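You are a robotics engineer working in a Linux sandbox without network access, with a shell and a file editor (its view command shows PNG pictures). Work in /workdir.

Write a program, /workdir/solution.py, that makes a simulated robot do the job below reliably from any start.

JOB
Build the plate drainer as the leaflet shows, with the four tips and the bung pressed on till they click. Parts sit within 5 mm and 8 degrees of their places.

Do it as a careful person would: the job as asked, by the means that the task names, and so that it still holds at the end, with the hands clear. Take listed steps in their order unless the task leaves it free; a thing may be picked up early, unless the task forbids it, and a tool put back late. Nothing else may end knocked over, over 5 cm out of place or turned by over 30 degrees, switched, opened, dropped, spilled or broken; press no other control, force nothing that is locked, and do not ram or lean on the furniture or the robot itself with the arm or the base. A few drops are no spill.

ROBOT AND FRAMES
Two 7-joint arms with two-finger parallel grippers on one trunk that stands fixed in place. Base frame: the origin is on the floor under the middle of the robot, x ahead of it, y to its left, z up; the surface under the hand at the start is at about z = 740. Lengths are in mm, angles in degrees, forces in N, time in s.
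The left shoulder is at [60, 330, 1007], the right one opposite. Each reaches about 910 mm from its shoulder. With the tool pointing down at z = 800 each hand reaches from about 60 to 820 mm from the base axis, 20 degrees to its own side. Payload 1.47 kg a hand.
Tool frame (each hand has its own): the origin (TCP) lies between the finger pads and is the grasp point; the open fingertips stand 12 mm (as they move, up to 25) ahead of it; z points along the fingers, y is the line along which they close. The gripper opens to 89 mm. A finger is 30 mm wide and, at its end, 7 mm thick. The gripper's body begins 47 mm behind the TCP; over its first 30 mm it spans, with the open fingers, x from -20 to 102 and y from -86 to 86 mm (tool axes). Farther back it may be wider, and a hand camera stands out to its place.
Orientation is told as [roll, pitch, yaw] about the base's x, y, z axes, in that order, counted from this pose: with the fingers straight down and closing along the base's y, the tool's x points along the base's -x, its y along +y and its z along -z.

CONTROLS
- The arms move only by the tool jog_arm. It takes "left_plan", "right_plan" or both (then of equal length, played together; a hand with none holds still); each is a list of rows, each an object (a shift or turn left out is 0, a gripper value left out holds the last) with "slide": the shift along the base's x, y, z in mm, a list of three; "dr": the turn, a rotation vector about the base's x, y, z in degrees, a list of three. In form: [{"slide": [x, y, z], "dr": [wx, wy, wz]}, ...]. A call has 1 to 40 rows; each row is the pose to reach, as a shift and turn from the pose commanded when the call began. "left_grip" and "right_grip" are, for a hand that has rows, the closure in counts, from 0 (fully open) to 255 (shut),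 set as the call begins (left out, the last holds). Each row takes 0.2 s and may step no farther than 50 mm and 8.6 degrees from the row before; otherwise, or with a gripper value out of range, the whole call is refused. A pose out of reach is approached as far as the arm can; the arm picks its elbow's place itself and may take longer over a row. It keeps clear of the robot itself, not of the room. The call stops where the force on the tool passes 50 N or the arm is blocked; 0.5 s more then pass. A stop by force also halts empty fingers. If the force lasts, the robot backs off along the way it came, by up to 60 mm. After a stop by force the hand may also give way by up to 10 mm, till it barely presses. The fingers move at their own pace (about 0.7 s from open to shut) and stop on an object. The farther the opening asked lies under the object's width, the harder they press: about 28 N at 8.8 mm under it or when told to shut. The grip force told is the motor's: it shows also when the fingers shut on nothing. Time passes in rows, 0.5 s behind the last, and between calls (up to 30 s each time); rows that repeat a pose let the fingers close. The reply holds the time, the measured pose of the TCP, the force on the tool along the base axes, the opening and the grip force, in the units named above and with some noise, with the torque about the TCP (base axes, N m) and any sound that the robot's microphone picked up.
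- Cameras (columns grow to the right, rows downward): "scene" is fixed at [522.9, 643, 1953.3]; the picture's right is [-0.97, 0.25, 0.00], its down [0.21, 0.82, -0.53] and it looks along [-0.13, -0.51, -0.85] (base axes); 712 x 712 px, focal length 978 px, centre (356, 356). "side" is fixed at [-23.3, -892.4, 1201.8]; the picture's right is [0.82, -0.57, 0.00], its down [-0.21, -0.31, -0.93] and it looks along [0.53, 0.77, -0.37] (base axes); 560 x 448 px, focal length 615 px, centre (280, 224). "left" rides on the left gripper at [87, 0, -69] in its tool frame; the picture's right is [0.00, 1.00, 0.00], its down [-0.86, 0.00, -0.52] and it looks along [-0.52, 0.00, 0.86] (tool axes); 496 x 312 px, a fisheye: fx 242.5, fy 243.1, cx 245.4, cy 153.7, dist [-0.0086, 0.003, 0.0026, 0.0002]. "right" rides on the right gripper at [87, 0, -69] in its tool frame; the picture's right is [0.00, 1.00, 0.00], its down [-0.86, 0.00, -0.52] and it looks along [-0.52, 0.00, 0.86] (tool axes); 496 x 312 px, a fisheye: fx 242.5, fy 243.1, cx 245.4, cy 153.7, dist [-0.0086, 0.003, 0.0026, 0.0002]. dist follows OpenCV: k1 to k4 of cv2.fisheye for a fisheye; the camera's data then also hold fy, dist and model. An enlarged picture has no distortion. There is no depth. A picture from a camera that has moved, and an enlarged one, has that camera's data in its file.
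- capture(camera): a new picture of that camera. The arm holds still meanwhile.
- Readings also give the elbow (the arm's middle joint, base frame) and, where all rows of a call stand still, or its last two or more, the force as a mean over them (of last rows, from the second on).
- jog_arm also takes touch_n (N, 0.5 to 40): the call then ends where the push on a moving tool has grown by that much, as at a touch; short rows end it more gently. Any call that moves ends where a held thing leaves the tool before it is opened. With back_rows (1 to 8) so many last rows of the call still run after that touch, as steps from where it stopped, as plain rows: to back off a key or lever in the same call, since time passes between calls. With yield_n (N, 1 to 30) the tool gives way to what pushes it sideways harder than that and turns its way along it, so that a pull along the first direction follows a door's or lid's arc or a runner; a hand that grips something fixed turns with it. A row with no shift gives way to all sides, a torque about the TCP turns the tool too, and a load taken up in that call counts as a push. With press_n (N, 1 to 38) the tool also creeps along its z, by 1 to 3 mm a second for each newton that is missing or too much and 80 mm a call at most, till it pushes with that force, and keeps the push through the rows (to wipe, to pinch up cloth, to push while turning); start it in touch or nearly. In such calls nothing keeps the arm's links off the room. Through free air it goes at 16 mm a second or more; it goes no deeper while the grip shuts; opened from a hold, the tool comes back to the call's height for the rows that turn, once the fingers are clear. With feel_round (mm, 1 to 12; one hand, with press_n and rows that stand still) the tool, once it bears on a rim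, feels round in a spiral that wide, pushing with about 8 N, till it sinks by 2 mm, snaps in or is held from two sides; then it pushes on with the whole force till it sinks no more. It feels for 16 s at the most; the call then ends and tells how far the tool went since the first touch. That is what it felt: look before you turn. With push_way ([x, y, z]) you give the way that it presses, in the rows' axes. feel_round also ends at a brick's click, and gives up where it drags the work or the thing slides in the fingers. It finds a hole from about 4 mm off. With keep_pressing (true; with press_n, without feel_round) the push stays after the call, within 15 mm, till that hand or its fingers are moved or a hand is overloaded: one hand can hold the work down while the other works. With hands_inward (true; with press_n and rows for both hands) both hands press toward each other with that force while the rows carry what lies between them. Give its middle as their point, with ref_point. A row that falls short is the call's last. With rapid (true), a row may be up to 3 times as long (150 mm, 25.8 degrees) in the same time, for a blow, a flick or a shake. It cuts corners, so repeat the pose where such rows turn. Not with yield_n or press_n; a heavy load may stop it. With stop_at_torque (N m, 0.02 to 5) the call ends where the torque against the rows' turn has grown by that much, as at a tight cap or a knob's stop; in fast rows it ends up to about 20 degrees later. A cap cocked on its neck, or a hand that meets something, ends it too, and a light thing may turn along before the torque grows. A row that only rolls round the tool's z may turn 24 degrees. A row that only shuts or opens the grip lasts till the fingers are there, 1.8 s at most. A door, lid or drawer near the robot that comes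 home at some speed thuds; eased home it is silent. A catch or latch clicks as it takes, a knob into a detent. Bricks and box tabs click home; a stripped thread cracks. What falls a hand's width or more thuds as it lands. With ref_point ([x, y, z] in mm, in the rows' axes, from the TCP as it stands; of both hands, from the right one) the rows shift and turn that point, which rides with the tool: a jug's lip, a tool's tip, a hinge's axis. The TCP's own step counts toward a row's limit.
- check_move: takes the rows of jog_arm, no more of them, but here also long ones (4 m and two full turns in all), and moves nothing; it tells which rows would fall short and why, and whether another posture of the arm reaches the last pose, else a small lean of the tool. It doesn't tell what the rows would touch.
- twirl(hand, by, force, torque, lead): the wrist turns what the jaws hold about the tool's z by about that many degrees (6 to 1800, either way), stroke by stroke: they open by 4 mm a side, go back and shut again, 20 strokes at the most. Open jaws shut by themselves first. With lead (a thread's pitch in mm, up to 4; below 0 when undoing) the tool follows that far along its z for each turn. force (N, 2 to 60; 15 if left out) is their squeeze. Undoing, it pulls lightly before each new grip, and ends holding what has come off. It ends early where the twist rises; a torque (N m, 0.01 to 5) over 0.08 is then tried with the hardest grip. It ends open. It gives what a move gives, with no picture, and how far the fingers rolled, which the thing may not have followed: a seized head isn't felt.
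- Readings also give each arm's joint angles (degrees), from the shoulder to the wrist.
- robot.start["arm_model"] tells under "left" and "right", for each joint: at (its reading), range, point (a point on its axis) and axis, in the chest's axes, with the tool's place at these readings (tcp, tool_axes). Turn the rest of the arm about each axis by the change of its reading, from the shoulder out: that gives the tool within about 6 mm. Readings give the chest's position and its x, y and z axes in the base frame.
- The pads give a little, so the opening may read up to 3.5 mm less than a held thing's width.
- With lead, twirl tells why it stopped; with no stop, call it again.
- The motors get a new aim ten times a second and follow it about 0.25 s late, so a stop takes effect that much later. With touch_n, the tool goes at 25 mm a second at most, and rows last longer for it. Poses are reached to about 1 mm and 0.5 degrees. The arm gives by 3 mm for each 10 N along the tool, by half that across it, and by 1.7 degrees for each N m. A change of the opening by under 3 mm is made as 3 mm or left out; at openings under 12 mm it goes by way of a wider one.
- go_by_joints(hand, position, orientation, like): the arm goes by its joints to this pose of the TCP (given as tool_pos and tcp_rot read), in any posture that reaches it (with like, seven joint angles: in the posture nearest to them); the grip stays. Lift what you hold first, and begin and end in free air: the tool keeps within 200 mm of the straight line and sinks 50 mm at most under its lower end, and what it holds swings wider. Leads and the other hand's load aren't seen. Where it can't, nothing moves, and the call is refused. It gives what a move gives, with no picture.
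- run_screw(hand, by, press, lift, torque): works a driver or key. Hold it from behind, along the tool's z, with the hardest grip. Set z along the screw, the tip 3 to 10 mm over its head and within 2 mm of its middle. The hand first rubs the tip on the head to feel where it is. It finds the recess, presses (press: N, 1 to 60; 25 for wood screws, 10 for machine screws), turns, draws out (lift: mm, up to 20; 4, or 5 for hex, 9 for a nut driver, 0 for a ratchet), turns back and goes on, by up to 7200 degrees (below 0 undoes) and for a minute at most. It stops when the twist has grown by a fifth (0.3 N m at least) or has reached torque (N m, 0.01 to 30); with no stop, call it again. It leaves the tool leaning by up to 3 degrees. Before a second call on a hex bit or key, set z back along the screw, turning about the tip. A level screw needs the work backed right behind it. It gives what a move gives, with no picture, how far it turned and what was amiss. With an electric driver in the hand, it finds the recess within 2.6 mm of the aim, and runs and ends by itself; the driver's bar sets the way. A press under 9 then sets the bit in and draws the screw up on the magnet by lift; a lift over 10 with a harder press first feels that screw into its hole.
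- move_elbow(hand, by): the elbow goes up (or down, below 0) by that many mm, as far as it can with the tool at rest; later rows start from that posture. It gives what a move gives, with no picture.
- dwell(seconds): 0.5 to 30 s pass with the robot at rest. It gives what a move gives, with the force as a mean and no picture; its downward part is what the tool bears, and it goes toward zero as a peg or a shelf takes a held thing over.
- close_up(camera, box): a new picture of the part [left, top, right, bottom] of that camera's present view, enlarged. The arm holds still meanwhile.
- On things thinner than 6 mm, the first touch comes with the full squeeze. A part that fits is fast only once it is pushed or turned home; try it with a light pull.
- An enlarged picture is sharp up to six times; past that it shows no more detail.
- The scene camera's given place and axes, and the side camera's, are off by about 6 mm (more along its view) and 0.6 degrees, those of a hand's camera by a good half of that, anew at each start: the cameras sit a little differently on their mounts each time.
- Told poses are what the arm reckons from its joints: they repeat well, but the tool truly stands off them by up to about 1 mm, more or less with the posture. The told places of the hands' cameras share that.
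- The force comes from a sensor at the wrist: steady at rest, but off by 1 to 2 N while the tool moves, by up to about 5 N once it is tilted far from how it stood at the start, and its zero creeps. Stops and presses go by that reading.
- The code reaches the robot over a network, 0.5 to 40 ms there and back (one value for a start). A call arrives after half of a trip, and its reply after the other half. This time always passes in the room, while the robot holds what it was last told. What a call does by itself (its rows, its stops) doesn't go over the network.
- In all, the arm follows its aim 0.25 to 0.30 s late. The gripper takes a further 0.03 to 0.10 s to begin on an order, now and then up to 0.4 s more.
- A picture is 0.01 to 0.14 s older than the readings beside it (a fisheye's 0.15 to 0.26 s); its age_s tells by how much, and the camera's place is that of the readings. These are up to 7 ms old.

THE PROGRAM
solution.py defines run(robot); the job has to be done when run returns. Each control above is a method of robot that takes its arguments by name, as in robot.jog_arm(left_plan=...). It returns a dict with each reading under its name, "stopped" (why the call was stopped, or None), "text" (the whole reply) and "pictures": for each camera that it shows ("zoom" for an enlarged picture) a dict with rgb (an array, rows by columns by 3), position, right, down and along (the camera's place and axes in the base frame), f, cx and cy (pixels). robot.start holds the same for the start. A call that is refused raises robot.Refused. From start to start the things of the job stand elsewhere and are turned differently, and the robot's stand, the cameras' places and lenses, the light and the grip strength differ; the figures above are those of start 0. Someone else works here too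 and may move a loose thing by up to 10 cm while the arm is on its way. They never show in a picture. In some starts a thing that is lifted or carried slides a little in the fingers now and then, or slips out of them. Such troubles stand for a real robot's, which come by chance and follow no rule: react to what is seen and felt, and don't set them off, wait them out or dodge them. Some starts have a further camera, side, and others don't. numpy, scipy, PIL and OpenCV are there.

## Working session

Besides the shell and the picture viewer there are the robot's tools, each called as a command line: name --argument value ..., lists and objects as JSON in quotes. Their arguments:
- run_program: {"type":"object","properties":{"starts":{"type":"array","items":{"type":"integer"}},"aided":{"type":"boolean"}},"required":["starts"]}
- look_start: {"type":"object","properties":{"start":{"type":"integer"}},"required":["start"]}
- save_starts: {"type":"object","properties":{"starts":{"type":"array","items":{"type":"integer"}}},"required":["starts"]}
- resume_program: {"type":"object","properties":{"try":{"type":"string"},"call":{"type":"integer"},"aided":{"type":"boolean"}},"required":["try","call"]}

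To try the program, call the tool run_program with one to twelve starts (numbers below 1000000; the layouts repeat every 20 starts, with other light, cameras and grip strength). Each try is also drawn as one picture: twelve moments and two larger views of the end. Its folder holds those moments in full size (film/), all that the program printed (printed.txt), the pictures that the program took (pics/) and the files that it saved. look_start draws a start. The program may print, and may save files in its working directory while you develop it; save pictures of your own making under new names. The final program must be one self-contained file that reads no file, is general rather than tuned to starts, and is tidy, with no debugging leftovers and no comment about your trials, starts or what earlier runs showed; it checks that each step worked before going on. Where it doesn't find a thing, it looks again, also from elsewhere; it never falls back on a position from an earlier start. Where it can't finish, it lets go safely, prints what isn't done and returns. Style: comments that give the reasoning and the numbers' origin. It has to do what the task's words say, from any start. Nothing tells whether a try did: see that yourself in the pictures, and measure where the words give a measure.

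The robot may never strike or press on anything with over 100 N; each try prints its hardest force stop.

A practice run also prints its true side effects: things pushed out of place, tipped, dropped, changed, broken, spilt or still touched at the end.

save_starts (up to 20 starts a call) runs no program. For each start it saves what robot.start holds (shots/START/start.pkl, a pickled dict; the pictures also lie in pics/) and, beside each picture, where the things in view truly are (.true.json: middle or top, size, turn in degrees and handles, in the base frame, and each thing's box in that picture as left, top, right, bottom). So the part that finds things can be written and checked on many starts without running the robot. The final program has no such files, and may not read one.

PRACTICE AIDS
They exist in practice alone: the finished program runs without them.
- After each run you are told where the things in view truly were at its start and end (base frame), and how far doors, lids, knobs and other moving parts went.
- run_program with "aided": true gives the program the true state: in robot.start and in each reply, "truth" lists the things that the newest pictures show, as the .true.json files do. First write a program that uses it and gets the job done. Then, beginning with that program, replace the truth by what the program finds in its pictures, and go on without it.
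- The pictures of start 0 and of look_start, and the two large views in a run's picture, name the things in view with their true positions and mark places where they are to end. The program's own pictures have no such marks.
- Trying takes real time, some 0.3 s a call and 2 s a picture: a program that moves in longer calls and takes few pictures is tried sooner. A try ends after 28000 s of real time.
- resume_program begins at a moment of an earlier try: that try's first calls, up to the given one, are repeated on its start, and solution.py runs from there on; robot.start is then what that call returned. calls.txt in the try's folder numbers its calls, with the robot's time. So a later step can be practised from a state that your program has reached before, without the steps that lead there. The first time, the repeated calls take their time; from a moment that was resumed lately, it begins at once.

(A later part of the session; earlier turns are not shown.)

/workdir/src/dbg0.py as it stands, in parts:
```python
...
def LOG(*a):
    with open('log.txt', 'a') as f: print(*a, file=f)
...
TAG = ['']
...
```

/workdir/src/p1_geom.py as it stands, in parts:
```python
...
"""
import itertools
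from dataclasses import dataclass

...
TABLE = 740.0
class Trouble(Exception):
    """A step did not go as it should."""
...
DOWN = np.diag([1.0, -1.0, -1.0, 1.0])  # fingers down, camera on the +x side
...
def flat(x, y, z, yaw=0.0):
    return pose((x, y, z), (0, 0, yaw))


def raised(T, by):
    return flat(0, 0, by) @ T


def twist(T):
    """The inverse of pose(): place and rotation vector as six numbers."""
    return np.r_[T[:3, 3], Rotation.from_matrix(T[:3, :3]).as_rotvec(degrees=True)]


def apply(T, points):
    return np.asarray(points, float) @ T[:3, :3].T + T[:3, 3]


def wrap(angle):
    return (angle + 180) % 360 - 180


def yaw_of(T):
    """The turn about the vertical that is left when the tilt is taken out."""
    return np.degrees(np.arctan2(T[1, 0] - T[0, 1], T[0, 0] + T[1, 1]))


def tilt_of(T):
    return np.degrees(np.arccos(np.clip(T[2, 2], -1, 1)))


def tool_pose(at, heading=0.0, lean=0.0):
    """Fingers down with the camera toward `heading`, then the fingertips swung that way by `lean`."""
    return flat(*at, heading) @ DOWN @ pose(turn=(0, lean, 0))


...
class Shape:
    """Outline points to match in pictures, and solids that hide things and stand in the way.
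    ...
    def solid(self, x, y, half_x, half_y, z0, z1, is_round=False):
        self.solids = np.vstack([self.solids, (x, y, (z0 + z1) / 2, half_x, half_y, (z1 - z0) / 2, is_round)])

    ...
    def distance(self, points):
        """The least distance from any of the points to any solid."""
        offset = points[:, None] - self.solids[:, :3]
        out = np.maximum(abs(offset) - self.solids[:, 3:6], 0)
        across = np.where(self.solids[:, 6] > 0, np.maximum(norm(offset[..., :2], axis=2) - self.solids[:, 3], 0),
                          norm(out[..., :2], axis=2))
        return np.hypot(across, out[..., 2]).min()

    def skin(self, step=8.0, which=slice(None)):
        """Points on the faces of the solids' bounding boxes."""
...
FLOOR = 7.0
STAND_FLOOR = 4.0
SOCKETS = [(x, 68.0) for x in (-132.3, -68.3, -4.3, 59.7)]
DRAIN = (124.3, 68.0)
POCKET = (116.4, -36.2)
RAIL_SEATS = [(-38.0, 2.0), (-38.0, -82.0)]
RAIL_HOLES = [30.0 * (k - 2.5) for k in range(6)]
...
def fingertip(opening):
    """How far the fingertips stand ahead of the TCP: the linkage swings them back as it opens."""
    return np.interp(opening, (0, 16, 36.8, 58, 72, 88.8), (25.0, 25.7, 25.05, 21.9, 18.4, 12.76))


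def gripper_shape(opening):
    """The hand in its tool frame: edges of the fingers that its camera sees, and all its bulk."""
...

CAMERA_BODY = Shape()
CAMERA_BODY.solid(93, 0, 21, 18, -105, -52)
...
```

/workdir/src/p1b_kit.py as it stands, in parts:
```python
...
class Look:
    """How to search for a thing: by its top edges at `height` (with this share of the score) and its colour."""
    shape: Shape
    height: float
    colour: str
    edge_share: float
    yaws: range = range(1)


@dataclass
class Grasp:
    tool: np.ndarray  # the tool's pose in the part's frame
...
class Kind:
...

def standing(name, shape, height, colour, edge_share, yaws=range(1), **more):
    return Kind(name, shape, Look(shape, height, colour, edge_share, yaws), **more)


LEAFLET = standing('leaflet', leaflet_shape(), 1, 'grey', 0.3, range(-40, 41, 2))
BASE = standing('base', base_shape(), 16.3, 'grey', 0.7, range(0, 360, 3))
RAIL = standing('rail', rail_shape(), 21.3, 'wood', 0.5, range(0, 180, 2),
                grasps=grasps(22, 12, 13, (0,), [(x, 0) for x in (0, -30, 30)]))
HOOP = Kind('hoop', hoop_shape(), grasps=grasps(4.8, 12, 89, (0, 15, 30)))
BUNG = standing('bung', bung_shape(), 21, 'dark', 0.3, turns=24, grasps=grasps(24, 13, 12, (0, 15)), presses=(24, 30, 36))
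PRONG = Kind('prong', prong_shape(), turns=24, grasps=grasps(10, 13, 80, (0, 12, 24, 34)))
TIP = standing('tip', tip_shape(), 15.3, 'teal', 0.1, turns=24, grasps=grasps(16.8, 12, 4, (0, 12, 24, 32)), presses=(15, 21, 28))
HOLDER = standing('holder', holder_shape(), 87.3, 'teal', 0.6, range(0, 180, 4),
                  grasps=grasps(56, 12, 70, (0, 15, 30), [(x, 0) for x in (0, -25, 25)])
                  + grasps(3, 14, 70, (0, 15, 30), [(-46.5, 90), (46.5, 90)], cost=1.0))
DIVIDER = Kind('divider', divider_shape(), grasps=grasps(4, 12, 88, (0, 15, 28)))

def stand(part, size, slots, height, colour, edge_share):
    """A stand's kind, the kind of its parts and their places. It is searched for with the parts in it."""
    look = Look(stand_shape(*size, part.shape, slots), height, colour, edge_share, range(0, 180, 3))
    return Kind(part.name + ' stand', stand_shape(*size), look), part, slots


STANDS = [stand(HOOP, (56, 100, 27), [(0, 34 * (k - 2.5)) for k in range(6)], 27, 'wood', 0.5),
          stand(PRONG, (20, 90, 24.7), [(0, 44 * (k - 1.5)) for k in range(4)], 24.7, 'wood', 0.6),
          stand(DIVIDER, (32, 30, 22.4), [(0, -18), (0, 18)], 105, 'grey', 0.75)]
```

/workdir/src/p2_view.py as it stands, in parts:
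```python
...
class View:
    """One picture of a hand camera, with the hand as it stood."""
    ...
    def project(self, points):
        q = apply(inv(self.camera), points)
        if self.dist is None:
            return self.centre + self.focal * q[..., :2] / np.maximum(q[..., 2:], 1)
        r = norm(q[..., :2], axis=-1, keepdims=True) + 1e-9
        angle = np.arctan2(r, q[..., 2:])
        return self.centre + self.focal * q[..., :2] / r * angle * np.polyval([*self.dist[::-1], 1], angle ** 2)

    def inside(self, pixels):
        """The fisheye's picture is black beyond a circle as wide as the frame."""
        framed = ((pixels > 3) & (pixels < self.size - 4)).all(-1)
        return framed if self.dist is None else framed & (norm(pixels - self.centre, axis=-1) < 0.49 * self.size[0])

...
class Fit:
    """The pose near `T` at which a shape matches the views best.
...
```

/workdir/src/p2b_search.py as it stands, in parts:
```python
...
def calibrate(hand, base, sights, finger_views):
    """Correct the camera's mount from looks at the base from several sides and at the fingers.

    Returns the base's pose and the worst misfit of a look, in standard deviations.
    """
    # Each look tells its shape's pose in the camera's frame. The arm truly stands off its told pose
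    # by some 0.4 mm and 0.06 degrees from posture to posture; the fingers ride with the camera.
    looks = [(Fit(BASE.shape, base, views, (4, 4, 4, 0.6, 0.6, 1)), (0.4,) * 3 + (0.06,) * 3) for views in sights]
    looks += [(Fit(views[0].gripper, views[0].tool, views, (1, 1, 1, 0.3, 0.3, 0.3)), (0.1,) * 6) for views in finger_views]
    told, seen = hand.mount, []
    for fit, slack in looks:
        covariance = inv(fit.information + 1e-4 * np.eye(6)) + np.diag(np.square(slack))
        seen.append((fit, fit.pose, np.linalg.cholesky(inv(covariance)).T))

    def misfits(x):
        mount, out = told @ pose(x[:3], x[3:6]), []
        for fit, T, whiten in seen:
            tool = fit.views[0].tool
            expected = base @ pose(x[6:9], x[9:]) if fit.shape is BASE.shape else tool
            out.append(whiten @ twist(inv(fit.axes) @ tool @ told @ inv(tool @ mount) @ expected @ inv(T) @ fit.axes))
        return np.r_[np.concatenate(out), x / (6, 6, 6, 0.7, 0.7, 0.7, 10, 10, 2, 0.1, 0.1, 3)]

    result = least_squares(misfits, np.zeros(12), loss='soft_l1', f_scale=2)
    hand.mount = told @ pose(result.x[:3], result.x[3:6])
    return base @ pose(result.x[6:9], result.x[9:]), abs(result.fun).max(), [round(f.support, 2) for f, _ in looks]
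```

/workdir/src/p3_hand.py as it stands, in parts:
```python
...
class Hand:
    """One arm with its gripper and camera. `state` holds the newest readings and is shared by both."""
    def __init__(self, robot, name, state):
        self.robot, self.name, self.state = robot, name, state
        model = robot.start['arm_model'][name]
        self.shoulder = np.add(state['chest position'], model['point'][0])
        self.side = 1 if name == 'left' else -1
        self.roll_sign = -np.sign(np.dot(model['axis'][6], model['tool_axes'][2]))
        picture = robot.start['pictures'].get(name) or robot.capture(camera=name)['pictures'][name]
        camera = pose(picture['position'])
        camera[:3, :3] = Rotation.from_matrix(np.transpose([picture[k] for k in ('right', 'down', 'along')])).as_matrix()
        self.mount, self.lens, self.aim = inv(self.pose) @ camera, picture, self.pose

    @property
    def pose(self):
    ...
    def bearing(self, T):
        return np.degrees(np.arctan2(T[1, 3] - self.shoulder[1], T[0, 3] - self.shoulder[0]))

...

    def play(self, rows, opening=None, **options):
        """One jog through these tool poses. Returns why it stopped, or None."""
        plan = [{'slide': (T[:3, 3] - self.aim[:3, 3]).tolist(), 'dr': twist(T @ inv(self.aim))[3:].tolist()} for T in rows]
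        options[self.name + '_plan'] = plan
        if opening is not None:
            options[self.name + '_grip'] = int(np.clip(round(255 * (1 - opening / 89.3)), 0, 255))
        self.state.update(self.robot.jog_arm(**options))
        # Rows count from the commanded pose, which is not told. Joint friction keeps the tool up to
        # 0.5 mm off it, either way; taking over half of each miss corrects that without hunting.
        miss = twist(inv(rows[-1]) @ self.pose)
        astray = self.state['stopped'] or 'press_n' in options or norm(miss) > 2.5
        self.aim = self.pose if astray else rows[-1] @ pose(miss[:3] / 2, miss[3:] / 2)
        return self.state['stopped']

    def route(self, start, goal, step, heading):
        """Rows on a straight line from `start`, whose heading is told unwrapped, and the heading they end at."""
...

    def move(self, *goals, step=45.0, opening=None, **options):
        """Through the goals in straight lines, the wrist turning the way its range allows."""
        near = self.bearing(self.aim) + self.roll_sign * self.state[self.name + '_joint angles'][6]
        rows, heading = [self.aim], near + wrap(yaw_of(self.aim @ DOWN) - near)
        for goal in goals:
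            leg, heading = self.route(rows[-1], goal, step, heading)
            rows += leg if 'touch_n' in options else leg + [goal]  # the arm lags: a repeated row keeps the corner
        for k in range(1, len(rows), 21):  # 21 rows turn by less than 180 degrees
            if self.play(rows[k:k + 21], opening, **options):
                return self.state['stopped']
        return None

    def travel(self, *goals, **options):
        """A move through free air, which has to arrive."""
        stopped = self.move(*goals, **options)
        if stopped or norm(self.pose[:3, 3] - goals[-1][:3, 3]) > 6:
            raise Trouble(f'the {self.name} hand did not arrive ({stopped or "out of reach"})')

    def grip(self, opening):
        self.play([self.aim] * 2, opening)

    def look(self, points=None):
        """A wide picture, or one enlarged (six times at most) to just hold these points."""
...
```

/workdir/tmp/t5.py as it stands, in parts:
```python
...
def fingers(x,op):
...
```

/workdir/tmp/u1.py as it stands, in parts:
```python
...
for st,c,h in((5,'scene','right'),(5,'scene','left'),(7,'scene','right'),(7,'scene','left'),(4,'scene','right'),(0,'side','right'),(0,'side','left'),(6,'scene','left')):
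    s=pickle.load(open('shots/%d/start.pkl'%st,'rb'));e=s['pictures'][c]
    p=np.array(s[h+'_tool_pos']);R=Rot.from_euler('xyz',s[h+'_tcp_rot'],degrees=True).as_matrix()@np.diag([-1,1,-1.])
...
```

View /workdir/tmp/a.png

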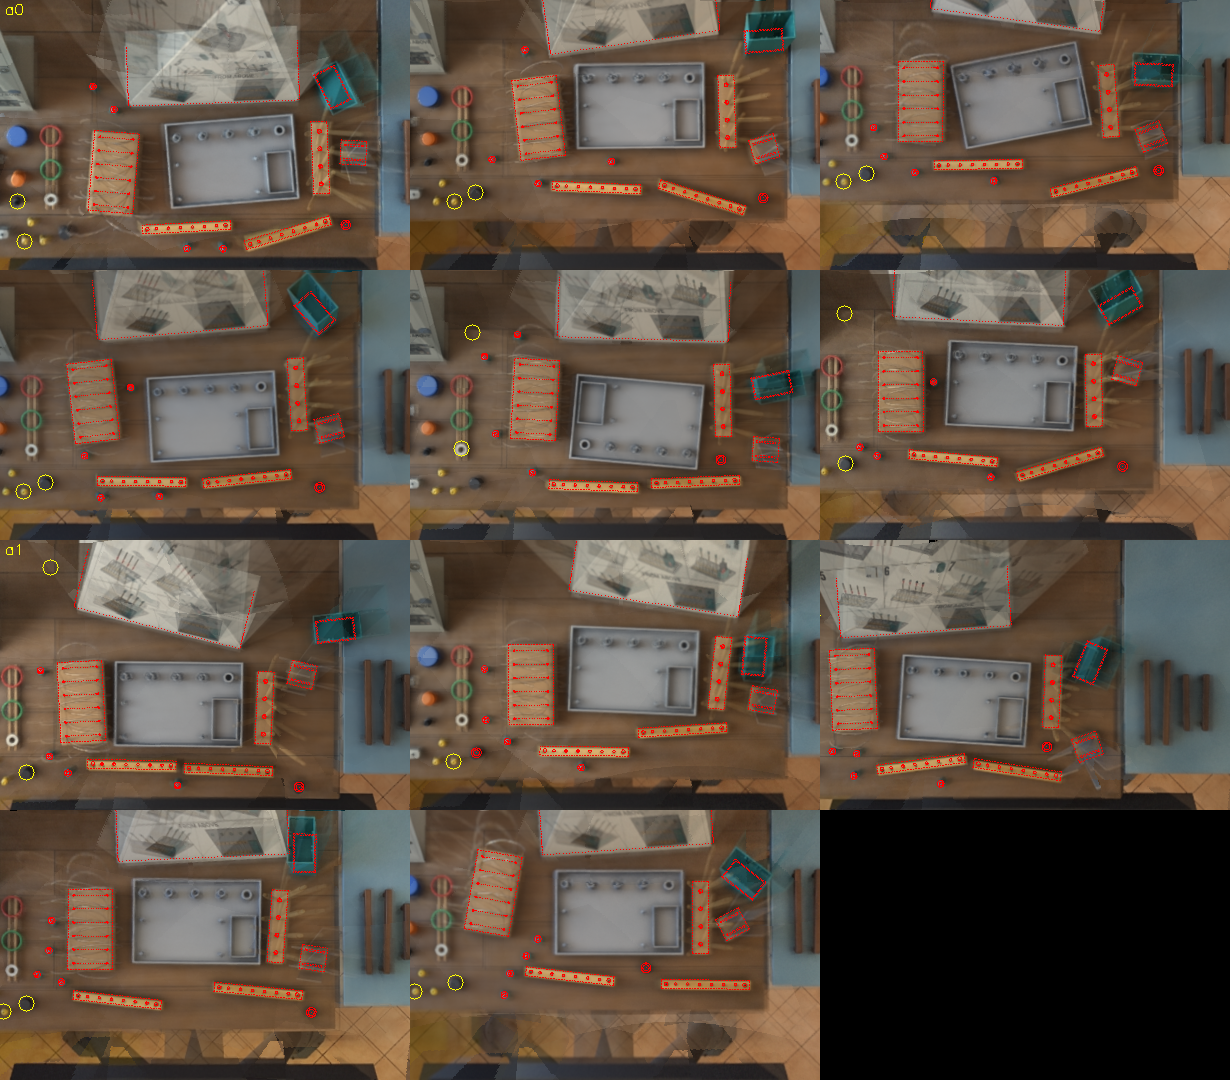

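```bash
cd /workdir && python3 - <<'E'
s=open('src/p1b_kit.py').read()
s=s.replace('''and its colour."""
    shape: Shape
    height: float
    colour: str
    edge_share: float
''','''and its colour.

    `merit` lies between what the thing scores and what its best look-alike does.
    """
    shape: Shape
    height: float
    colour: str
    edge_share: float
    merit: float
''')
s=s.replace('''def standing(name, shape, height, colour, edge_share, yaws=range(1), **more):
    return Kind(name, shape, Look(shape, height, colour, edge_share, yaws), **more)''','''def standing(name, shape, *look, **more):
    return Kind(name, shape, Look(shape, *look), **more)''')
s=s.replace("'grey', 0.3, range(-40","'grey', 0.3, 1.15, range(-40").replace("'grey', 0.7, range(0, 360","'grey', 0.7, 1.35, range(0, 360").replace("'wood', 0.5, range(0, 180, 2)","'wood', 0.5, 1.35, range(0, 180, 2)")
s=s.replace("'dark', 0.3, turns","'dark', 0.3, 1.15, turns").replace("'teal', 0.1, turns","'teal', 0.1, 0.9, turns").replace("'teal', 0.6, range","'teal', 0.6, 1.2, range")
s=s.replace("height, colour, edge_share):\n","*look):\n").replace("height, colour, edge_share, range(0, 180, 3))","*look, range(0, 180, 3))")
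s=s.replace("27, 'wood', 0.5)","27, 'wood', 0.5, 1.2)").replace("24.7, 'wood', 0.6)","24.7, 'wood', 0.6, 1.2)").replace("'grey', 0.75)","'grey', 0.75, 1.1)")
open('src/p1b_kit.py','w').write(s)
s=open('src/p3_hand.py').read()
s=s.replace("        self.mount, self.lens, self.aim = inv(self.pose) @ camera, picture, self.pose\n","        self.mount, self.lens, self.aim = inv(self.pose) @ camera, picture, self.pose\n        self.grey = np.array([168, 174, 190])  # how the base's floor shows, till it has been measured\n")
s=s.replace('''    def play(self, rows''','''    def effort(self, T):
        """A cost that grows toward the ends of the arm's reach (139 to 649 mm to the wrist) and of the wrist's roll."""
        stretch, roll, tilt = self.stretch(T), abs(self.roll(T)), tilt_of(T @ DOWN)
        if not 220 < stretch < 636 or roll > 150 or tilt > 62:
            return np.inf
        return (max(stretch - 560, 0) / 35) ** 2 + (max(330 - stretch, 0) / 45) ** 2 + (roll / 105) ** 4

    def within_reach(self, T):
        """The pose, drawn toward the shoulder as far as need be."""
        T = T.copy()
        for _ in range(60):
            if self.stretch(T) > 628:
                T[:2, 3] += 0.015 * (self.shoulder - T[:3, 3])[:2]
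        return T

    def play(self, rows''')
open('src/p3_hand.py','w').write(s)
s=open('src/p2b_search.py').read()
s=s.replace(", abs(result.fun).max(), [round(f.support, 2) for f, _ in looks]",", abs(result.fun).max() < 6 and min(fit.support for fit, _ in looks) > 0.6").replace("the worst misfit of a look, in standard deviations.","whether all looks agree.")
open('src/p2b_search.py','w').write(s)
E
cat > src/p4_job.py <<'E'


# ---------------------------------------------------------------- the job

CRUISE = TABLE + 143  # what travels stays above the tallest part, a prong with its tip (130 mm)
# Survey places (x, y to the hand's own side, lean): the first two see the whole table, the rest see behind things.
SURVEY = [(540, 330, 31), (390, 380, 10)]
SECOND_SURVEY = [(380, 170, 10), (600, 170, 20), (580, 490, 20)]
# Offsets (along, across the fingers) for new tries at a hole; the narrowest, a divider's slot, leaves 0.8 mm a side.
NUDGES = [(0, 0), (0, 0), (0, 0.8), (0, -0.8), (1, 0), (-1, 0), (1, 1), (-1, -1), (1, -1), (-1, 1), (2, 0), (-2, 0)]


class Thing:
    """Something on the table. It goes along with its parent: a stand, the part it sits in, or a hand."""

    def __init__(self, kind, local, parent=None):
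        self.kind, self.local, self.parent, self.fitted = kind, local, parent, False

    @property
    def pose(self):
        return self.local if self.parent is None else self.parent.pose @ self.local

    def put(self, T, parent):
        self.local, self.parent = T if parent is None else inv(parent.pose) @ T, parent

    @property
    def points(self):
        return apply(self.pose, self.kind.shape.edges[:, :3])


@dataclass
class Seat:
    """Where a part belongs: `local` on each of its hosts, `depth` below where it first meets them."""
    kind: Kind
    hosts: list
    locals: list
    depth: float

    @property
    def pose(self):
        """Upright, even where the host leans: what counts is where the part goes in."""
        entries = [host.pose @ raised(local, self.depth) for host, local in zip(self.hosts, self.locals)]
        return raised(flat(*np.mean([T[:3, 3] for T in entries], axis=0), yaw_of(entries[0])), -self.depth)


@dataclass
class Plan:
    cost: float
    hand: Hand = None
    part: Thing = None
    grasp: Grasp = None
    turn: np.ndarray = None  # of the part about its own z, for the grasp


class Job:
    def __init__(self, robot):
        state = dict(robot.start)
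        self.hands = [Hand(robot, name, state) for name in ('left', 'right')]
        self.things, self.base = [], None

    # ---- getting about

    def cruising(self, T, load=None):
        """The tool pose straight above or below `T` at which fingers and load clear everything."""
        points = apply(T, [(-16, 0, 26), (16, 0, 26)])
        if load is not None:
            points = np.vstack([points, apply(T @ load[1], load[0].edges[:, :3])])
        return raised(T, CRUISE - points[:, 2].min())

    def load_of(self, hand):
        return next(((t.kind.shape, t.local) for t in self.things if t.parent is hand), None)

    def rise(self, hand):
        T = self.cruising(hand.aim, self.load_of(hand))
        if T[2, 3] > hand.aim[2, 3] + 3:
            hand.travel(T, step=30)

    def park(self, hand):
        T = tool_pose((330, 500 * hand.side, 1030), 30 * hand.side)
        if norm(hand.pose[:3, 3] - T[:3, 3]) > 20:
            self.fly(hand, T)

    def take_turn(self, hand):
        for other in self.hands:
            if other is not hand:
                self.park(other)

    def fly(self, hand, goal, opening=None):
        """Up, then over everything to `goal`; by a way nearer to the robot where the leaflet is too close."""
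        self.rise(hand)
        load, start = self.load_of(hand), hand.aim
        bulk = np.vstack([hand_bulk(89)[::5], apply(load[1], load[0].edges[::3, :3]) if load else np.zeros((0, 3))])

        def room(way):
            rows = hand.rows(way, 45)
            return min([t.kind.shape.distance(apply(inv(t.pose) @ T, bulk)) for t in self.things if t.kind is LEAFLET
                        for T in rows] + [25])

        ways = [[goal]]
        for back in (0, 50, 100):
            x = min(start[0, 3], goal[0, 3]) - back
            ways.append([flat(x - T[0, 3], 0, 0) @ T for T in (start, goal)] + [goal])
        hand.travel(*(ways[0] if room(ways[0]) == 25 else max(ways, key=lambda way: room(way) // 4)), opening=opening)

    # ---- finding things

    def others(self, thing):
        return [(t.kind.shape, t.pose) for t in self.things if t is not thing]

    def survey(self, places):
        views = []
        for hand in self.hands:
            self.take_turn(hand)
            for x, y, lean in places:
                self.fly(hand, tool_pose((x, y * hand.side, 1030), 0, lean), opening=None if self.load_of(hand) else 89)
                views.append(hand.look())
        return views

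    def find(self, kind, count, views, ignore=()):
        """Poses of up to `count` things of a kind. If the views do not show them all, more are added to them."""
        others = [(t.kind.shape, t.pose) for t in self.things if t not in ignore and t.parent not in ignore]
        for places in (SECOND_SURVEY, None):
            found = [fit.pose for merit, fit in search(kind.look, views, count, others)
                     if merit > kind.look.merit - (0 if places else 0.15)]
            if len(found) == count or not places:
                return found
            views += self.survey(places)

    def find_base(self, hand):
        """From above the table's middle, else from nearer and farther and to either side."""
        for x, y in ((470, 60), (400, -120), (580, 0), (470, 250)):
            self.fly(hand, hand.within_reach(tool_pose((x, y * hand.side, 1030), 0, 15)))
            view = hand.look()
            for _, fit in search(BASE.look, [view], 1, []):
                fit = Fit(BASE.shape, fit.pose, [view], (4, 4, 4, 0.6, 0.6, 1))
                if fit.support > 0.6:
                    return flat(*fit.pose[:2, 3], TABLE, yaw_of(fit.pose)), view
        raise Trouble('the base was not found')

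    def calibrate(self, hand):
        """Look at the base from three sides and at the fingers against its plain floor."""
        self.take_turn(hand)
        told = hand.mount
        for _ in range(4):
            hand.mount = told
            base, overview = self.find_base(hand)
            sides = [tool_pose(base[:3, 3] + (0, 0, 165), yaw_of(base) + turn) for turn in (0, 180, 90, 270)]
            lengthways = min(sides[:2], key=lambda T: abs(hand.roll(T))) @ pose((30, 0, 0))
            sights = []
            for T in sorted(sorted(sides, key=lambda T: abs(hand.roll(T)))[:3], key=hand.roll) + [lengthways]:
                self.fly(hand, hand.within_reach(T), opening=89)
                sights.append([hand.look()])
            if Fit(BASE.shape, base, sights[-1], (4, 4, 4, 0.6, 0.6, 1)).support < 0.6:
                continue
            hand.travel(raised(hand.aim, -65))
            sights[-1], fingers = [hand.look()], []
            for opening in (89, 37):
                hand.grip(opening)
                edges = gripper_shape(hand.opening).edges[:, :3]
                parts = [edges] if opening < 50 else [edges[edges[:, 1] > 0], edges[edges[:, 1] < 0]]
                fingers.append([hand.look(apply(hand.pose, part)) for part in parts])
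            base, _ = calibrate(hand, base, sights, [])
            base, agreed = calibrate(hand, base, sights, fingers)
            if agreed:
                floor = overview.project(apply(base, [(x, y, FLOOR) for x in range(-110, 50, 20) for y in range(-60, 30, 20)]))
                floor = floor[overview.inside(floor)].astype(int)
                hand.grey = np.median(overview.rgb[floor[:, 1], floor[:, 0]], axis=0) + 4
                return base, overview
        raise Trouble(f'the {hand.name} camera could not be calibrated on the base')

    def take_stock(self):
        views = [View(hand, hand.lens) for hand in self.hands] + self.survey(SURVEY)
        for hand in self.hands[::-1]:
            base, overview = self.calibrate(hand)
            views.append(overview)
        self.base = Thing(BASE, base)
        self.things.append(self.base)
        for kind, count in ((LEAFLET, 1), (RAIL, 2), (HOLDER, 1)):
            self.things += [Thing(kind, T) for T in self.find(kind, count, views)]
        for kind, part, slots in STANDS:
            for T in self.find(kind, 1, views):
                stand = Thing(kind, T)
                self.things += [stand] + [Thing(part, flat(x, y, STAND_FLOOR), stand) for x, y in slots]
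        for kind, count in ((BUNG, 1), (TIP, 4)):
            self.things += [Thing(kind, T) for T in self.find(kind, count, views)]

    def measure(self, thing, views, play, least, start=None):
        """Fit a thing where it should be, turning about its foot. True, and its pose is updated, if it is there."""
        T = thing.pose if start is None else start
        near = [(shape, where) for shape, where in self.others(thing) if norm(where[:3, 3] - T[:3, 3]) < 330]
        fit = Fit(thing.kind.shape, T, views, np.array(play) * (1, 1, 1, 1, 1, thing.kind.turns == 2), T, near)
        there = fit.seen > 12 and fit.support > least
        if there:
            thing.put(fit.pose, thing.parent)
        return there

    def measure_on_table(self, thing, views, least=0.5):
        level = flat(*thing.pose[:2, 3], TABLE, yaw_of(thing.pose))
        return self.measure(thing, views, (2, 2, 0.6, 0.15, 0.15, 1), least, level)

    def find_again(self, thing):
        """A thing is not where it was: search the table anew."""
        found = self.find(thing.kind, 1, self.survey(SURVEY), [thing]) if thing.kind.look else []
        if not found:
            raise Trouble(f'the {thing.kind.name} was not found again')
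        thing.put(found[0], None)

    # ---- choosing hand and grasp

    def crowding(self, T, opening, ignore):
        """A cost for each thing within 14 mm of the hand; infinite if one would touch it."""
        points, cost = apply(T, hand_bulk(opening)), 0
        if points[:, 2].min() < TABLE + 1.5:
            return np.inf
        for thing in self.things:
            if thing not in ignore:
                own, solids = apply(inv(thing.pose), points), thing.kind.shape.solids
                low, high = (solids[:, :3] - solids[:, 3:6]).min(0), (solids[:, :3] + solids[:, 3:6]).max(0)
                own = own[((own > low - 14) & (own < high + 14)).all(1)]
                gap = thing.kind.shape.distance(own) if len(own) else 14
                cost += np.inf if gap < 1.5 else (max(14 - gap, 0) / 6) ** 2
        return cost

    def best_turn(self, hand, kind, where, grasp, ignore):
        """The (cost, turn) that suits the hand best, of the turns that leave a part at `where` the same."""
        load, options, best = (kind.shape, inv(grasp.tool)), [], (np.inf, None)
        for k in range(kind.turns):
            turn = flat(0, 0, 0, 360 * k / kind.turns)
            T = where @ turn @ grasp.tool
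            options.append((max(hand.effort(T), hand.effort(self.cruising(T, load))), turn, T))
        for effort, turn, T in sorted(options, key=lambda option: option[0]):
            if effort < best[0]:
                best = min(best, (effort + self.crowding(T, grasp.opening, ignore), turn), key=lambda option: option[0])
        return best

    def plan(self, seat, parts):
        best = Plan(np.inf)
        for hand, grasp in itertools.product(self.hands, seat.kind.grasps):
            cost = grasp.cost + 0.4 * (abs(hand.pose[1, 3]) > 480)  # a parked hand has to change places first
            if cost < best.cost:
                cost += self.best_turn(hand, seat.kind, seat.pose, grasp, parts)[0]
            for part in parts:
                if cost < best.cost:
                    more, turn = self.best_turn(hand, part.kind, part.pose, grasp, [part])
                    best = min(best, Plan(cost + more, hand, part, grasp, turn), key=lambda plan: plan.cost)
        if best.hand is None:
            raise Trouble(f'no hand can bring a {seat.kind.name} to its place')
        return best

    # ---- picking up

    def sight(self, hand, part):
        """Measure a part that is to be picked. False if it, or its stand, is not there."""
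        if part.parent is None:
            return self.measure_on_table(part, [hand.look(part.points)], 0.4)
        if not self.measure_on_table(part.parent, [hand.look()], 0.35):
            return False
        return self.measure(part, [hand.look(part.points)], (0.6, 0.6, 0.3, 0.8, 0.8, 0.7), 0.4)

    def pick(self, plan):
        hand, part, grasp = plan.hand, plan.part, plan.grasp
        self.take_turn(hand)
        part.put(part.pose @ plan.turn, part.parent)
        above = part.points[:, 2].max() + 14 - apply(part.pose @ grasp.tool, (0, 0, fingertip(grasp.opening)))[2]
        self.fly(hand, self.cruising(part.pose @ grasp.tool), opening=grasp.opening)
        there = self.sight(hand, part)
        if there and hand.pose[2, 3] > (part.pose @ grasp.tool)[2, 3] + above + 40:
            hand.travel(raised(part.pose @ grasp.tool, above + 15), step=30)
            there = self.sight(hand, part)
        if not there:
            self.find_again(part.parent or part)
            raise Trouble(f'the {part.kind.name} had been moved')
        T = part.pose @ grasp.tool
        hand.travel(raised(T, above - 6), step=10)
        if hand.move(T, step=5, touch_n=4):
            raise Trouble(f'the fingers met something on their way down to the {part.kind.name}')
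        hand.grip(0)
        if not grasp.width - 3.5 < hand.opening < grasp.width + 1.5:
            hand.grip(grasp.opening)
            raise Trouble(f'the fingers did not shut on the {part.kind.name}')
        # The pads draw the part into their middle plane; along them it stays where it was seen.
        x, _, z, _, pitch, _ = twist(inv(hand.pose) @ T)
        part.local, part.parent = pose((x, 0, z), (0, pitch, 0)) @ inv(grasp.tool), hand
        hand.travel(raised(hand.aim, 30), step=8)

    # ---- putting in

    def measure_held(self, hand, part, view):
        """Between the pads a part can shift along the tool's x and z and swing about its y."""
        axes = hand.pose @ pose((0, 0, 15))
        fit = Fit(part.kind.shape, part.pose, [view], (1, 0.3, 1, 0.4, 1, 0.5), axes, self.others(part))
        if fit.support < 0.35:
            raise Trouble(f'the {part.kind.name} is not in the fingers as it was')
        part.put(fit.pose, hand)

    def measure_seat(self, hand, part, seat):
        wide = hand.look()
        if not self.measure_on_table(self.base, [wide]):
            self.find_again(self.base)
            raise Trouble('the base had been moved')
        mouth = apply(raised(seat.pose, seat.depth - 8), part.kind.shape.edges[:, :3] * (1.3, 1.3, 0))
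        close = hand.look(np.vstack([part.points, mouth]))
        for host in seat.hosts:
            if host is self.base:
                self.measure_on_table(host, [wide, close])
            elif not self.measure(host, [close], self.play_of(host), 0.35):
                raise Trouble(f'the {host.kind.name} is not in its place')
        self.measure_held(hand, part, close)

    def play_of(self, part):
        """Seated parts have half a millimetre of play; slender ones may lean in it by up to 3 degrees."""
        lean = 1.5 if part.kind in (PRONG, HOOP, TIP) else 0.3
        return 0.6, 0.6, 0.4, lean, lean, 0.6

    def lower(self, hand, T, depth):
        """From `depth` + 3 above `T` down to a touch; slowly where the part enters and where it lands."""
        heights = np.r_[np.arange(depth + 1.5, depth - 5, -1.5), np.arange(depth - 8, 4, -5), np.arange(3, -4.5, -1.5)]
        heights = np.minimum.accumulate(heights)
        touched = hand.play([raised(T, h) for h in heights[heights < hand.aim[2, 3] - T[2, 3]]], touch_n=4)
        return touched, hand.pose[2, 3] - T[2, 3]

    def press(self, hand, part):
        for force in part.kind.presses:
            hand.play([hand.aim] * 8, press_n=force, push_way=[0, 0, -1])
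            if 'snap' in hand.state['text'] or 'click' in hand.state['text']:
                return True
        return False

    def insert(self, hand, part, grasp, seat):
        held = Grasp(inv(part.local), grasp.width, grasp.opening, 0)
        turn = self.best_turn(hand, part.kind, seat.pose, held, [part])[1]
        if turn is None:
            raise Trouble(f'the {part.kind.name} cannot be brought to its place as it is held')

        def tool(height, nudge=(0, 0)):
            return raised(seat.pose, height) @ turn @ flat(*nudge, 0) @ inv(part.local)

        self.fly(hand, self.cruising(tool(0), self.load_of(hand)))
        if not self.measure_on_table(self.base, [hand.look()]):
            self.find_again(self.base)
            raise Trouble('the base had been moved')
        for nudge in NUDGES:
            hand.travel(tool(seat.depth + 16), step=25)
            if hand.opening < grasp.width - 3.5:
                raise Trouble(f'the {part.kind.name} slipped out')
            self.measure_seat(hand, part, seat)
            hand.travel(tool(seat.depth + 8, nudge), step=8)
            hand.travel(tool(seat.depth + 3, nudge), step=5)
            touched, left = self.lower(hand, tool(0, nudge), seat.depth)
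            if part.kind.presses:
                if left < seat.depth - 0.8 and self.press(hand, part):
                    break
            else:
                for _ in range(2):
                    if touched and 3 < left < seat.depth - 3:
                        touched, left = self.lower(hand, tool(0, nudge), seat.depth)
                if left < 3:
                    break
        else:
            raise Trouble(f'the {part.kind.name} does not go in')
        hand.grip(grasp.opening)
        part.put(seat.hosts[0].pose @ seat.locals[0], seat.hosts[0])
        part.fitted = True
        hand.travel(raised(hand.aim, 30), step=10)
        self.rise(hand)
        if not self.measure(part, [hand.look(part.points)], self.play_of(part), 0.3):
            raise Trouble(f'the {part.kind.name} is not seen in its place')

    def fill(self, seat):
        for _ in range(4):
            try:
                part = next((t for t in self.things if t.parent in self.hands), None)
                if part is None:
                    plan = self.plan(seat, [t for t in self.things if t.kind is seat.kind and not t.fitted])
                    self.pick(plan)
                self.insert(plan.hand, plan.part, plan.grasp, seat)
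                return plan.part
            except Trouble as trouble:
                print(f'Trying again: {trouble}.')
        raise Trouble(f'a {seat.kind.name} could not be fitted')

    def build(self):
        """The leaflet's steps 2 to 8; the base of step 1 stays where it lies."""
        def in_base(kind, x, y, z, depth, yaw=0):
            return self.fill(Seat(kind, [self.base], [flat(x, y, z, yaw)], depth))

        rails = [in_base(RAIL, x, y, FLOOR, 16) for x, y in RAIL_SEATS]
        for x in RAIL_HOLES:
            self.fill(Seat(HOOP, rails, [flat(x, -42, 0, 90), flat(x, 42, 0, 90)], 22))
        in_base(BUNG, *DRAIN, 8.5, 9.5)
        prongs = [in_base(PRONG, x, y, FLOOR, 22) for x, y in SOCKETS]
        for prong in prongs:
            self.fill(Seat(TIP, [prong], [flat(0, 0, 104)], 10))
        holder = in_base(HOLDER, *POCKET, FLOOR, 12, 90)
        for x in (-15, 15):
            self.fill(Seat(DIVIDER, [holder], [flat(x, 0, 3, 90)], 84))


def run(robot):
    job = Job(robot)
    try:
        job.take_stock()
        job.build()
        print('The plate drainer is built.')
    except Trouble as trouble:
        print(f'Not finished: {trouble}.')
    for hand in job.hands:
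        job.park(hand)
E
python3 - <<'E'
s=open('/workdir/src/p1_geom.py').read()
a=s.index("CAMERA_BODY = Shape()")
s=s[:a]+'''@functools.cache
def hand_bulk(opening):
    """Points on the hand's surface, with the camera and its strut, in the tool frame."""
    s = gripper_shape(opening)
    s.solid(93, 0, 21, 18, -105, -52)
    s.solid(58, 0, 18, 10, -150, -95)
    return s.skin()
'''
s=s.replace("import itertools\n","import functools\nimport itertools\n")
open('/workdir/src/p1_geom.py','w').write(s)
s=open('/workdir/src/p3_hand.py').read()
a=s.index("    def move(self");b=s.index("    def travel(")
s=s[:a]+'''    def rows(self, goals, step):
        """Through the goals in straight lines, the wrist turning the way that its range allows."""
        near = self.bearing(self.aim) + self.roll_sign * self.state[self.name + '_joint angles'][6]
        rows, heading = [self.aim], near + wrap(yaw_of(self.aim @ DOWN) - near)
        for goal in goals:
            leg, heading = self.route(rows[-1], goal, step, heading)
            rows += leg + [goal]  # the arm lags: a repeated row keeps the corner
        return rows[1:]

    def move(self, *goals, step=45.0, opening=None, **options):
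        rows = self.rows(goals, step)
        for k in range(0, len(rows), 21):  # 21 rows turn by less than 180 degrees
            if self.play(rows[k:k + 21], opening, **options):
                return self.state['stopped']
        return None

'''+s[b:]
open('/workdir/src/p3_hand.py','w').write(s)
E
cat > src/dbg1.py <<'E'
import traceback
_fit = Fit.__init__
QUIET = [0]
def fit_init(self, shape, T, views, play, axes=None, others=()):
    _fit(self, shape, T, views, play, axes, others)
    if not QUIET[0]:
        name = next((k.name for k in ALLK if k.shape is shape), 'other')
        LOG('     fit', name, [getattr(v, 'n', -1) for v in views], 'sup %.2f n %d' % (self.support, self.seen), np.round(self.change, 1).tolist())
        FITS.append(dict(name=name, T=T, views=[getattr(v, 'n', -1) for v in views], play=play, axes=self.axes, out=self.pose, support=self.support,
                         others=[(next((k.name for k in ALLK if k.shape is s), None), w) for s, w in others]))
        pickle.dump(FITS, open('fits.pkl', 'wb'))
FITS = []
Fit.__init__ = fit_init
ALLK = [LEAFLET, BASE, RAIL, HOOP, BUNG, PRONG, TIP, HOLDER, DIVIDER] + [s[0] for s in STANDS]
_search = search
def search(look, views, count, others, *a, **k):
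    QUIET[0] += 1; r = _search(look, views, count, others, *a, **k); QUIET[0] -= 1
    LOG('  search', look.colour, look.height, [('%.2f/%.2f' % (m, f.support), np.round(twist(f.pose)).astype(int).tolist()) for m, f in r])
    return r
def _wrap(name):
    f = getattr(Job, name)
    def g(self, *a, **k):
        kind = next((x.kind.name for x in a if hasattr(x, 'kind')), '') or next((x.part.kind.name for x in a if isinstance(x, Plan)), '')
        TAG[0] = name + ' ' + kind
        LOG('==', name, kind, 't=%.0f' % self.hands[0].state['t'])
        try: r = f(self, *a, **k)
        except Trouble as t: LOG('!! TROUBLE in', name, t); raise
        if isinstance(r, Plan): LOG('   plan', r.hand.name, 'cost %.1f' % r.cost, 'lean %.0f' % tilt_of(r.grasp.tool @ DOWN), 'at', np.round(r.part.pose[:3, 3]).tolist(), 'w', r.grasp.width)
        return r
    setattr(Job, name, g)
for _n in ('calibrate', 'survey', 'plan', 'pick', 'insert', 'find_again'): _wrap(_n)
_lower = Job.lower
def lower(self, hand, T, depth):
    r = _lower(self, hand, T, depth); LOG('   LOWER touched', bool(r[0]), 'left %.1f of %.1f' % (r[1], depth)); return r
Job.lower = lower
_run = run
def run(robot):
    try: _run(robot)
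    except Exception: LOG(traceback.format_exc()); print(traceback.format_exc()[-700:])
E
cat > mk.sh <<'E'
#!/bin/sh
cd /workdir/src
cat p1_geom.py p1b_kit.py p2_view.py p2b_search.py p3_hand.py p4_job.py > ../final.py
cat ../final.py dbg0.py dbg1.py $1 > ../solution.py
cd ..; python3 -c "import solution"
E
chmod +x mk.sh; ./mk.sh
cat > tmp/u6.py <<'E'
# dry run of the planner on the surveyed scenes
import sys; sys.path.insert(0,'.')
from final import *
import pickle,time,glob
class Rb: pass
for f in sorted(glob.glob('tmp/scene*.pkl'),key=lambda f:int(f[9:-4]))[int(sys.argv[1])::2]:
    st=int(f[9:-4]);b,K=pickle.load(open(f,'rb'));r=Rb();r.start=pickle.load(open('shots/%d/start.pkl'%st,'rb'));j=Job(r)
    j.base=Thing(BASE,b);j.things=[j.base];KK={k.name:k for k in[LEAFLET,RAIL,HOLDER,BUNG,TIP]+[s[0] for s in STANDS]}
    for n,T in K:
        t=Thing(KK[n],T);j.things.append(t)
        for k,part,slots in STANDS:
            if k.name==n: j.things+=[Thing(part,flat(x,y,4),t) for x,y in slots]
    out=[]
    def fill(seat):
        P=[t for t in j.things if t.kind is seat.kind and not t.fitted]
        try: p=j.plan(seat,P);part=p.part;out.append('%s%s%d(%.0f)'%(seat.kind.name[:2],p.hand.name[0].upper(),tilt_of(p.grasp.tool@DOWN)+.1,p.cost)+('w' if p.grasp.width==3 else ''))
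        except Trouble: out.append('**%s**'%seat.kind.name);part=P[0]
        part.put(seat.hosts[0].pose@seat.locals[0],seat.hosts[0]);part.fitted=True;return part
    j.fill=fill;t=time.time();j.build();print(st,' '.join(out),'%.0fs'%(time.time()-t))
E
(python3 tmp/u6.py 0 & python3 tmp/u6.py 1; wait)
```

```text
1 raR0(0) raL0(3) hoL0(1) hoL0(4) hoL0(4) hoL0(4) hoR15(5) hoL0(4) buL0(1) prL0(0) prL0(1) prR0(0) prR0(0) tiL0(0) tiR0(0) tiR12(1) tiR24(3) hoR0(1) diR0(1) diR0(3) 1s
3 raL0(1) raL0(4) hoL0(1) hoL0(3) hoL0(3) hoL0(3) hoL0(3) hoR0(3) buR15(2) prR12(1) prR12(1) prR0(0) prR0(0) tiL0(0) tiR0(0) tiR0(1) tiR12(2) hoR0(0) diR0(1) diR0(3) 1s
7 raR0(0) raR0(3) hoL0(1) hoL0(4) hoL0(4) hoL0(3) hoL0(4) hoL0(4) buL0(1) prL0(0) prL0(0) prL0(0) prR0(0) tiR24(3) tiR24(3) tiR24(4) tiL24(6) hoR0(0) diL0(1) diL0(2) 1s
10 raL0(0) raR0(3) hoL0(1) hoL0(3) hoL0(3) hoL0(3) hoL0(3) hoL0(3) buL15(5) prL12(2) prR12(2) prR12(1) prR12(1) tiL0(0) tiL12(1) tiL12(2) tiL12(3) hoR15(3) diR0(1) diR0(3) 1s
12 raR0(0) raR0(4) hoL0(1) hoL0(3) hoL0(4) hoL0(4) hoL15(6) hoL15(8) buR0(2) prL24(3) prR12(2) prR12(1) prR12(1) tiL12(1) tiL12(1) tiR12(1) tiR12(1) hoR0(1) diR0(1) diR0(3) 1s
0 raL0(0) raR0(3) hoR0(1) hoL0(3) hoL0(3) hoL0(3) hoR0(4) hoL0(3) buL15(6) prR0(0) prR0(0) prR0(0) prR0(2) tiL0(0) tiL0(0) tiR0(1) tiL12(1) hoR0(0) diR0(2) diR0(3) 2s
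2 raR0(0) raL0(4) hoL0(1) hoL0(3) hoL0(4) hoL15(4) hoL15(4) hoL15(4) buR15(6) prR12(2) prR12(1) prR12(1) prR12(1) tiR12(1) tiL12(2) tiL24(3) tiL32(5) hoR15(4)w diR0(1) diR0(3) 2s
5 raL0(0) raL0(3) hoL0(1) hoL0(3) hoL0(3) hoL0(4) hoL15(5) hoL15(4) buR15(4) prL24(3) prR24(3) prR12(2) prR12(1) tiL0(0) tiL12(1) tiR12(1) tiL24(3) hoR0(1) diR0(1) diR0(3) 1s
9 raL0(0) raR0(3) hoL0(1) hoL0(3) hoL0(3) hoL0(3) hoL0(3) hoL0(3) buL15(3) prR12(1) prR0(0) prR0(0) prR0(0) tiR0(1) tiR0(0) tiR12(1) tiL12(2) hoR15(4)w diR0(1) diR0(3) 2s
11 raR0(0) raL0(6) hoR15(2) hoR15(4) hoL15(4) hoL15(4) hoL0(4) hoL0(3) buL15(3) prR0(1) prR0(0) prR0(0) prR0(0) tiL0(0) tiR0(0) tiL0(1) tiL0(1) hoR0(0) diR0(1) diR0(4) 1s
13 raL0(0) raR0(3) hoL0(1) hoL0(4) hoL0(4) hoL0(4) hoL0(4) hoL0(3) buL15(3) prL12(1) prR12(2) prR12(1) prR12(1) tiL0(0) tiL0(2) tiL12(3) tiR24(3) hoR15(4)w diR0(1) diR0(3) 2s
```

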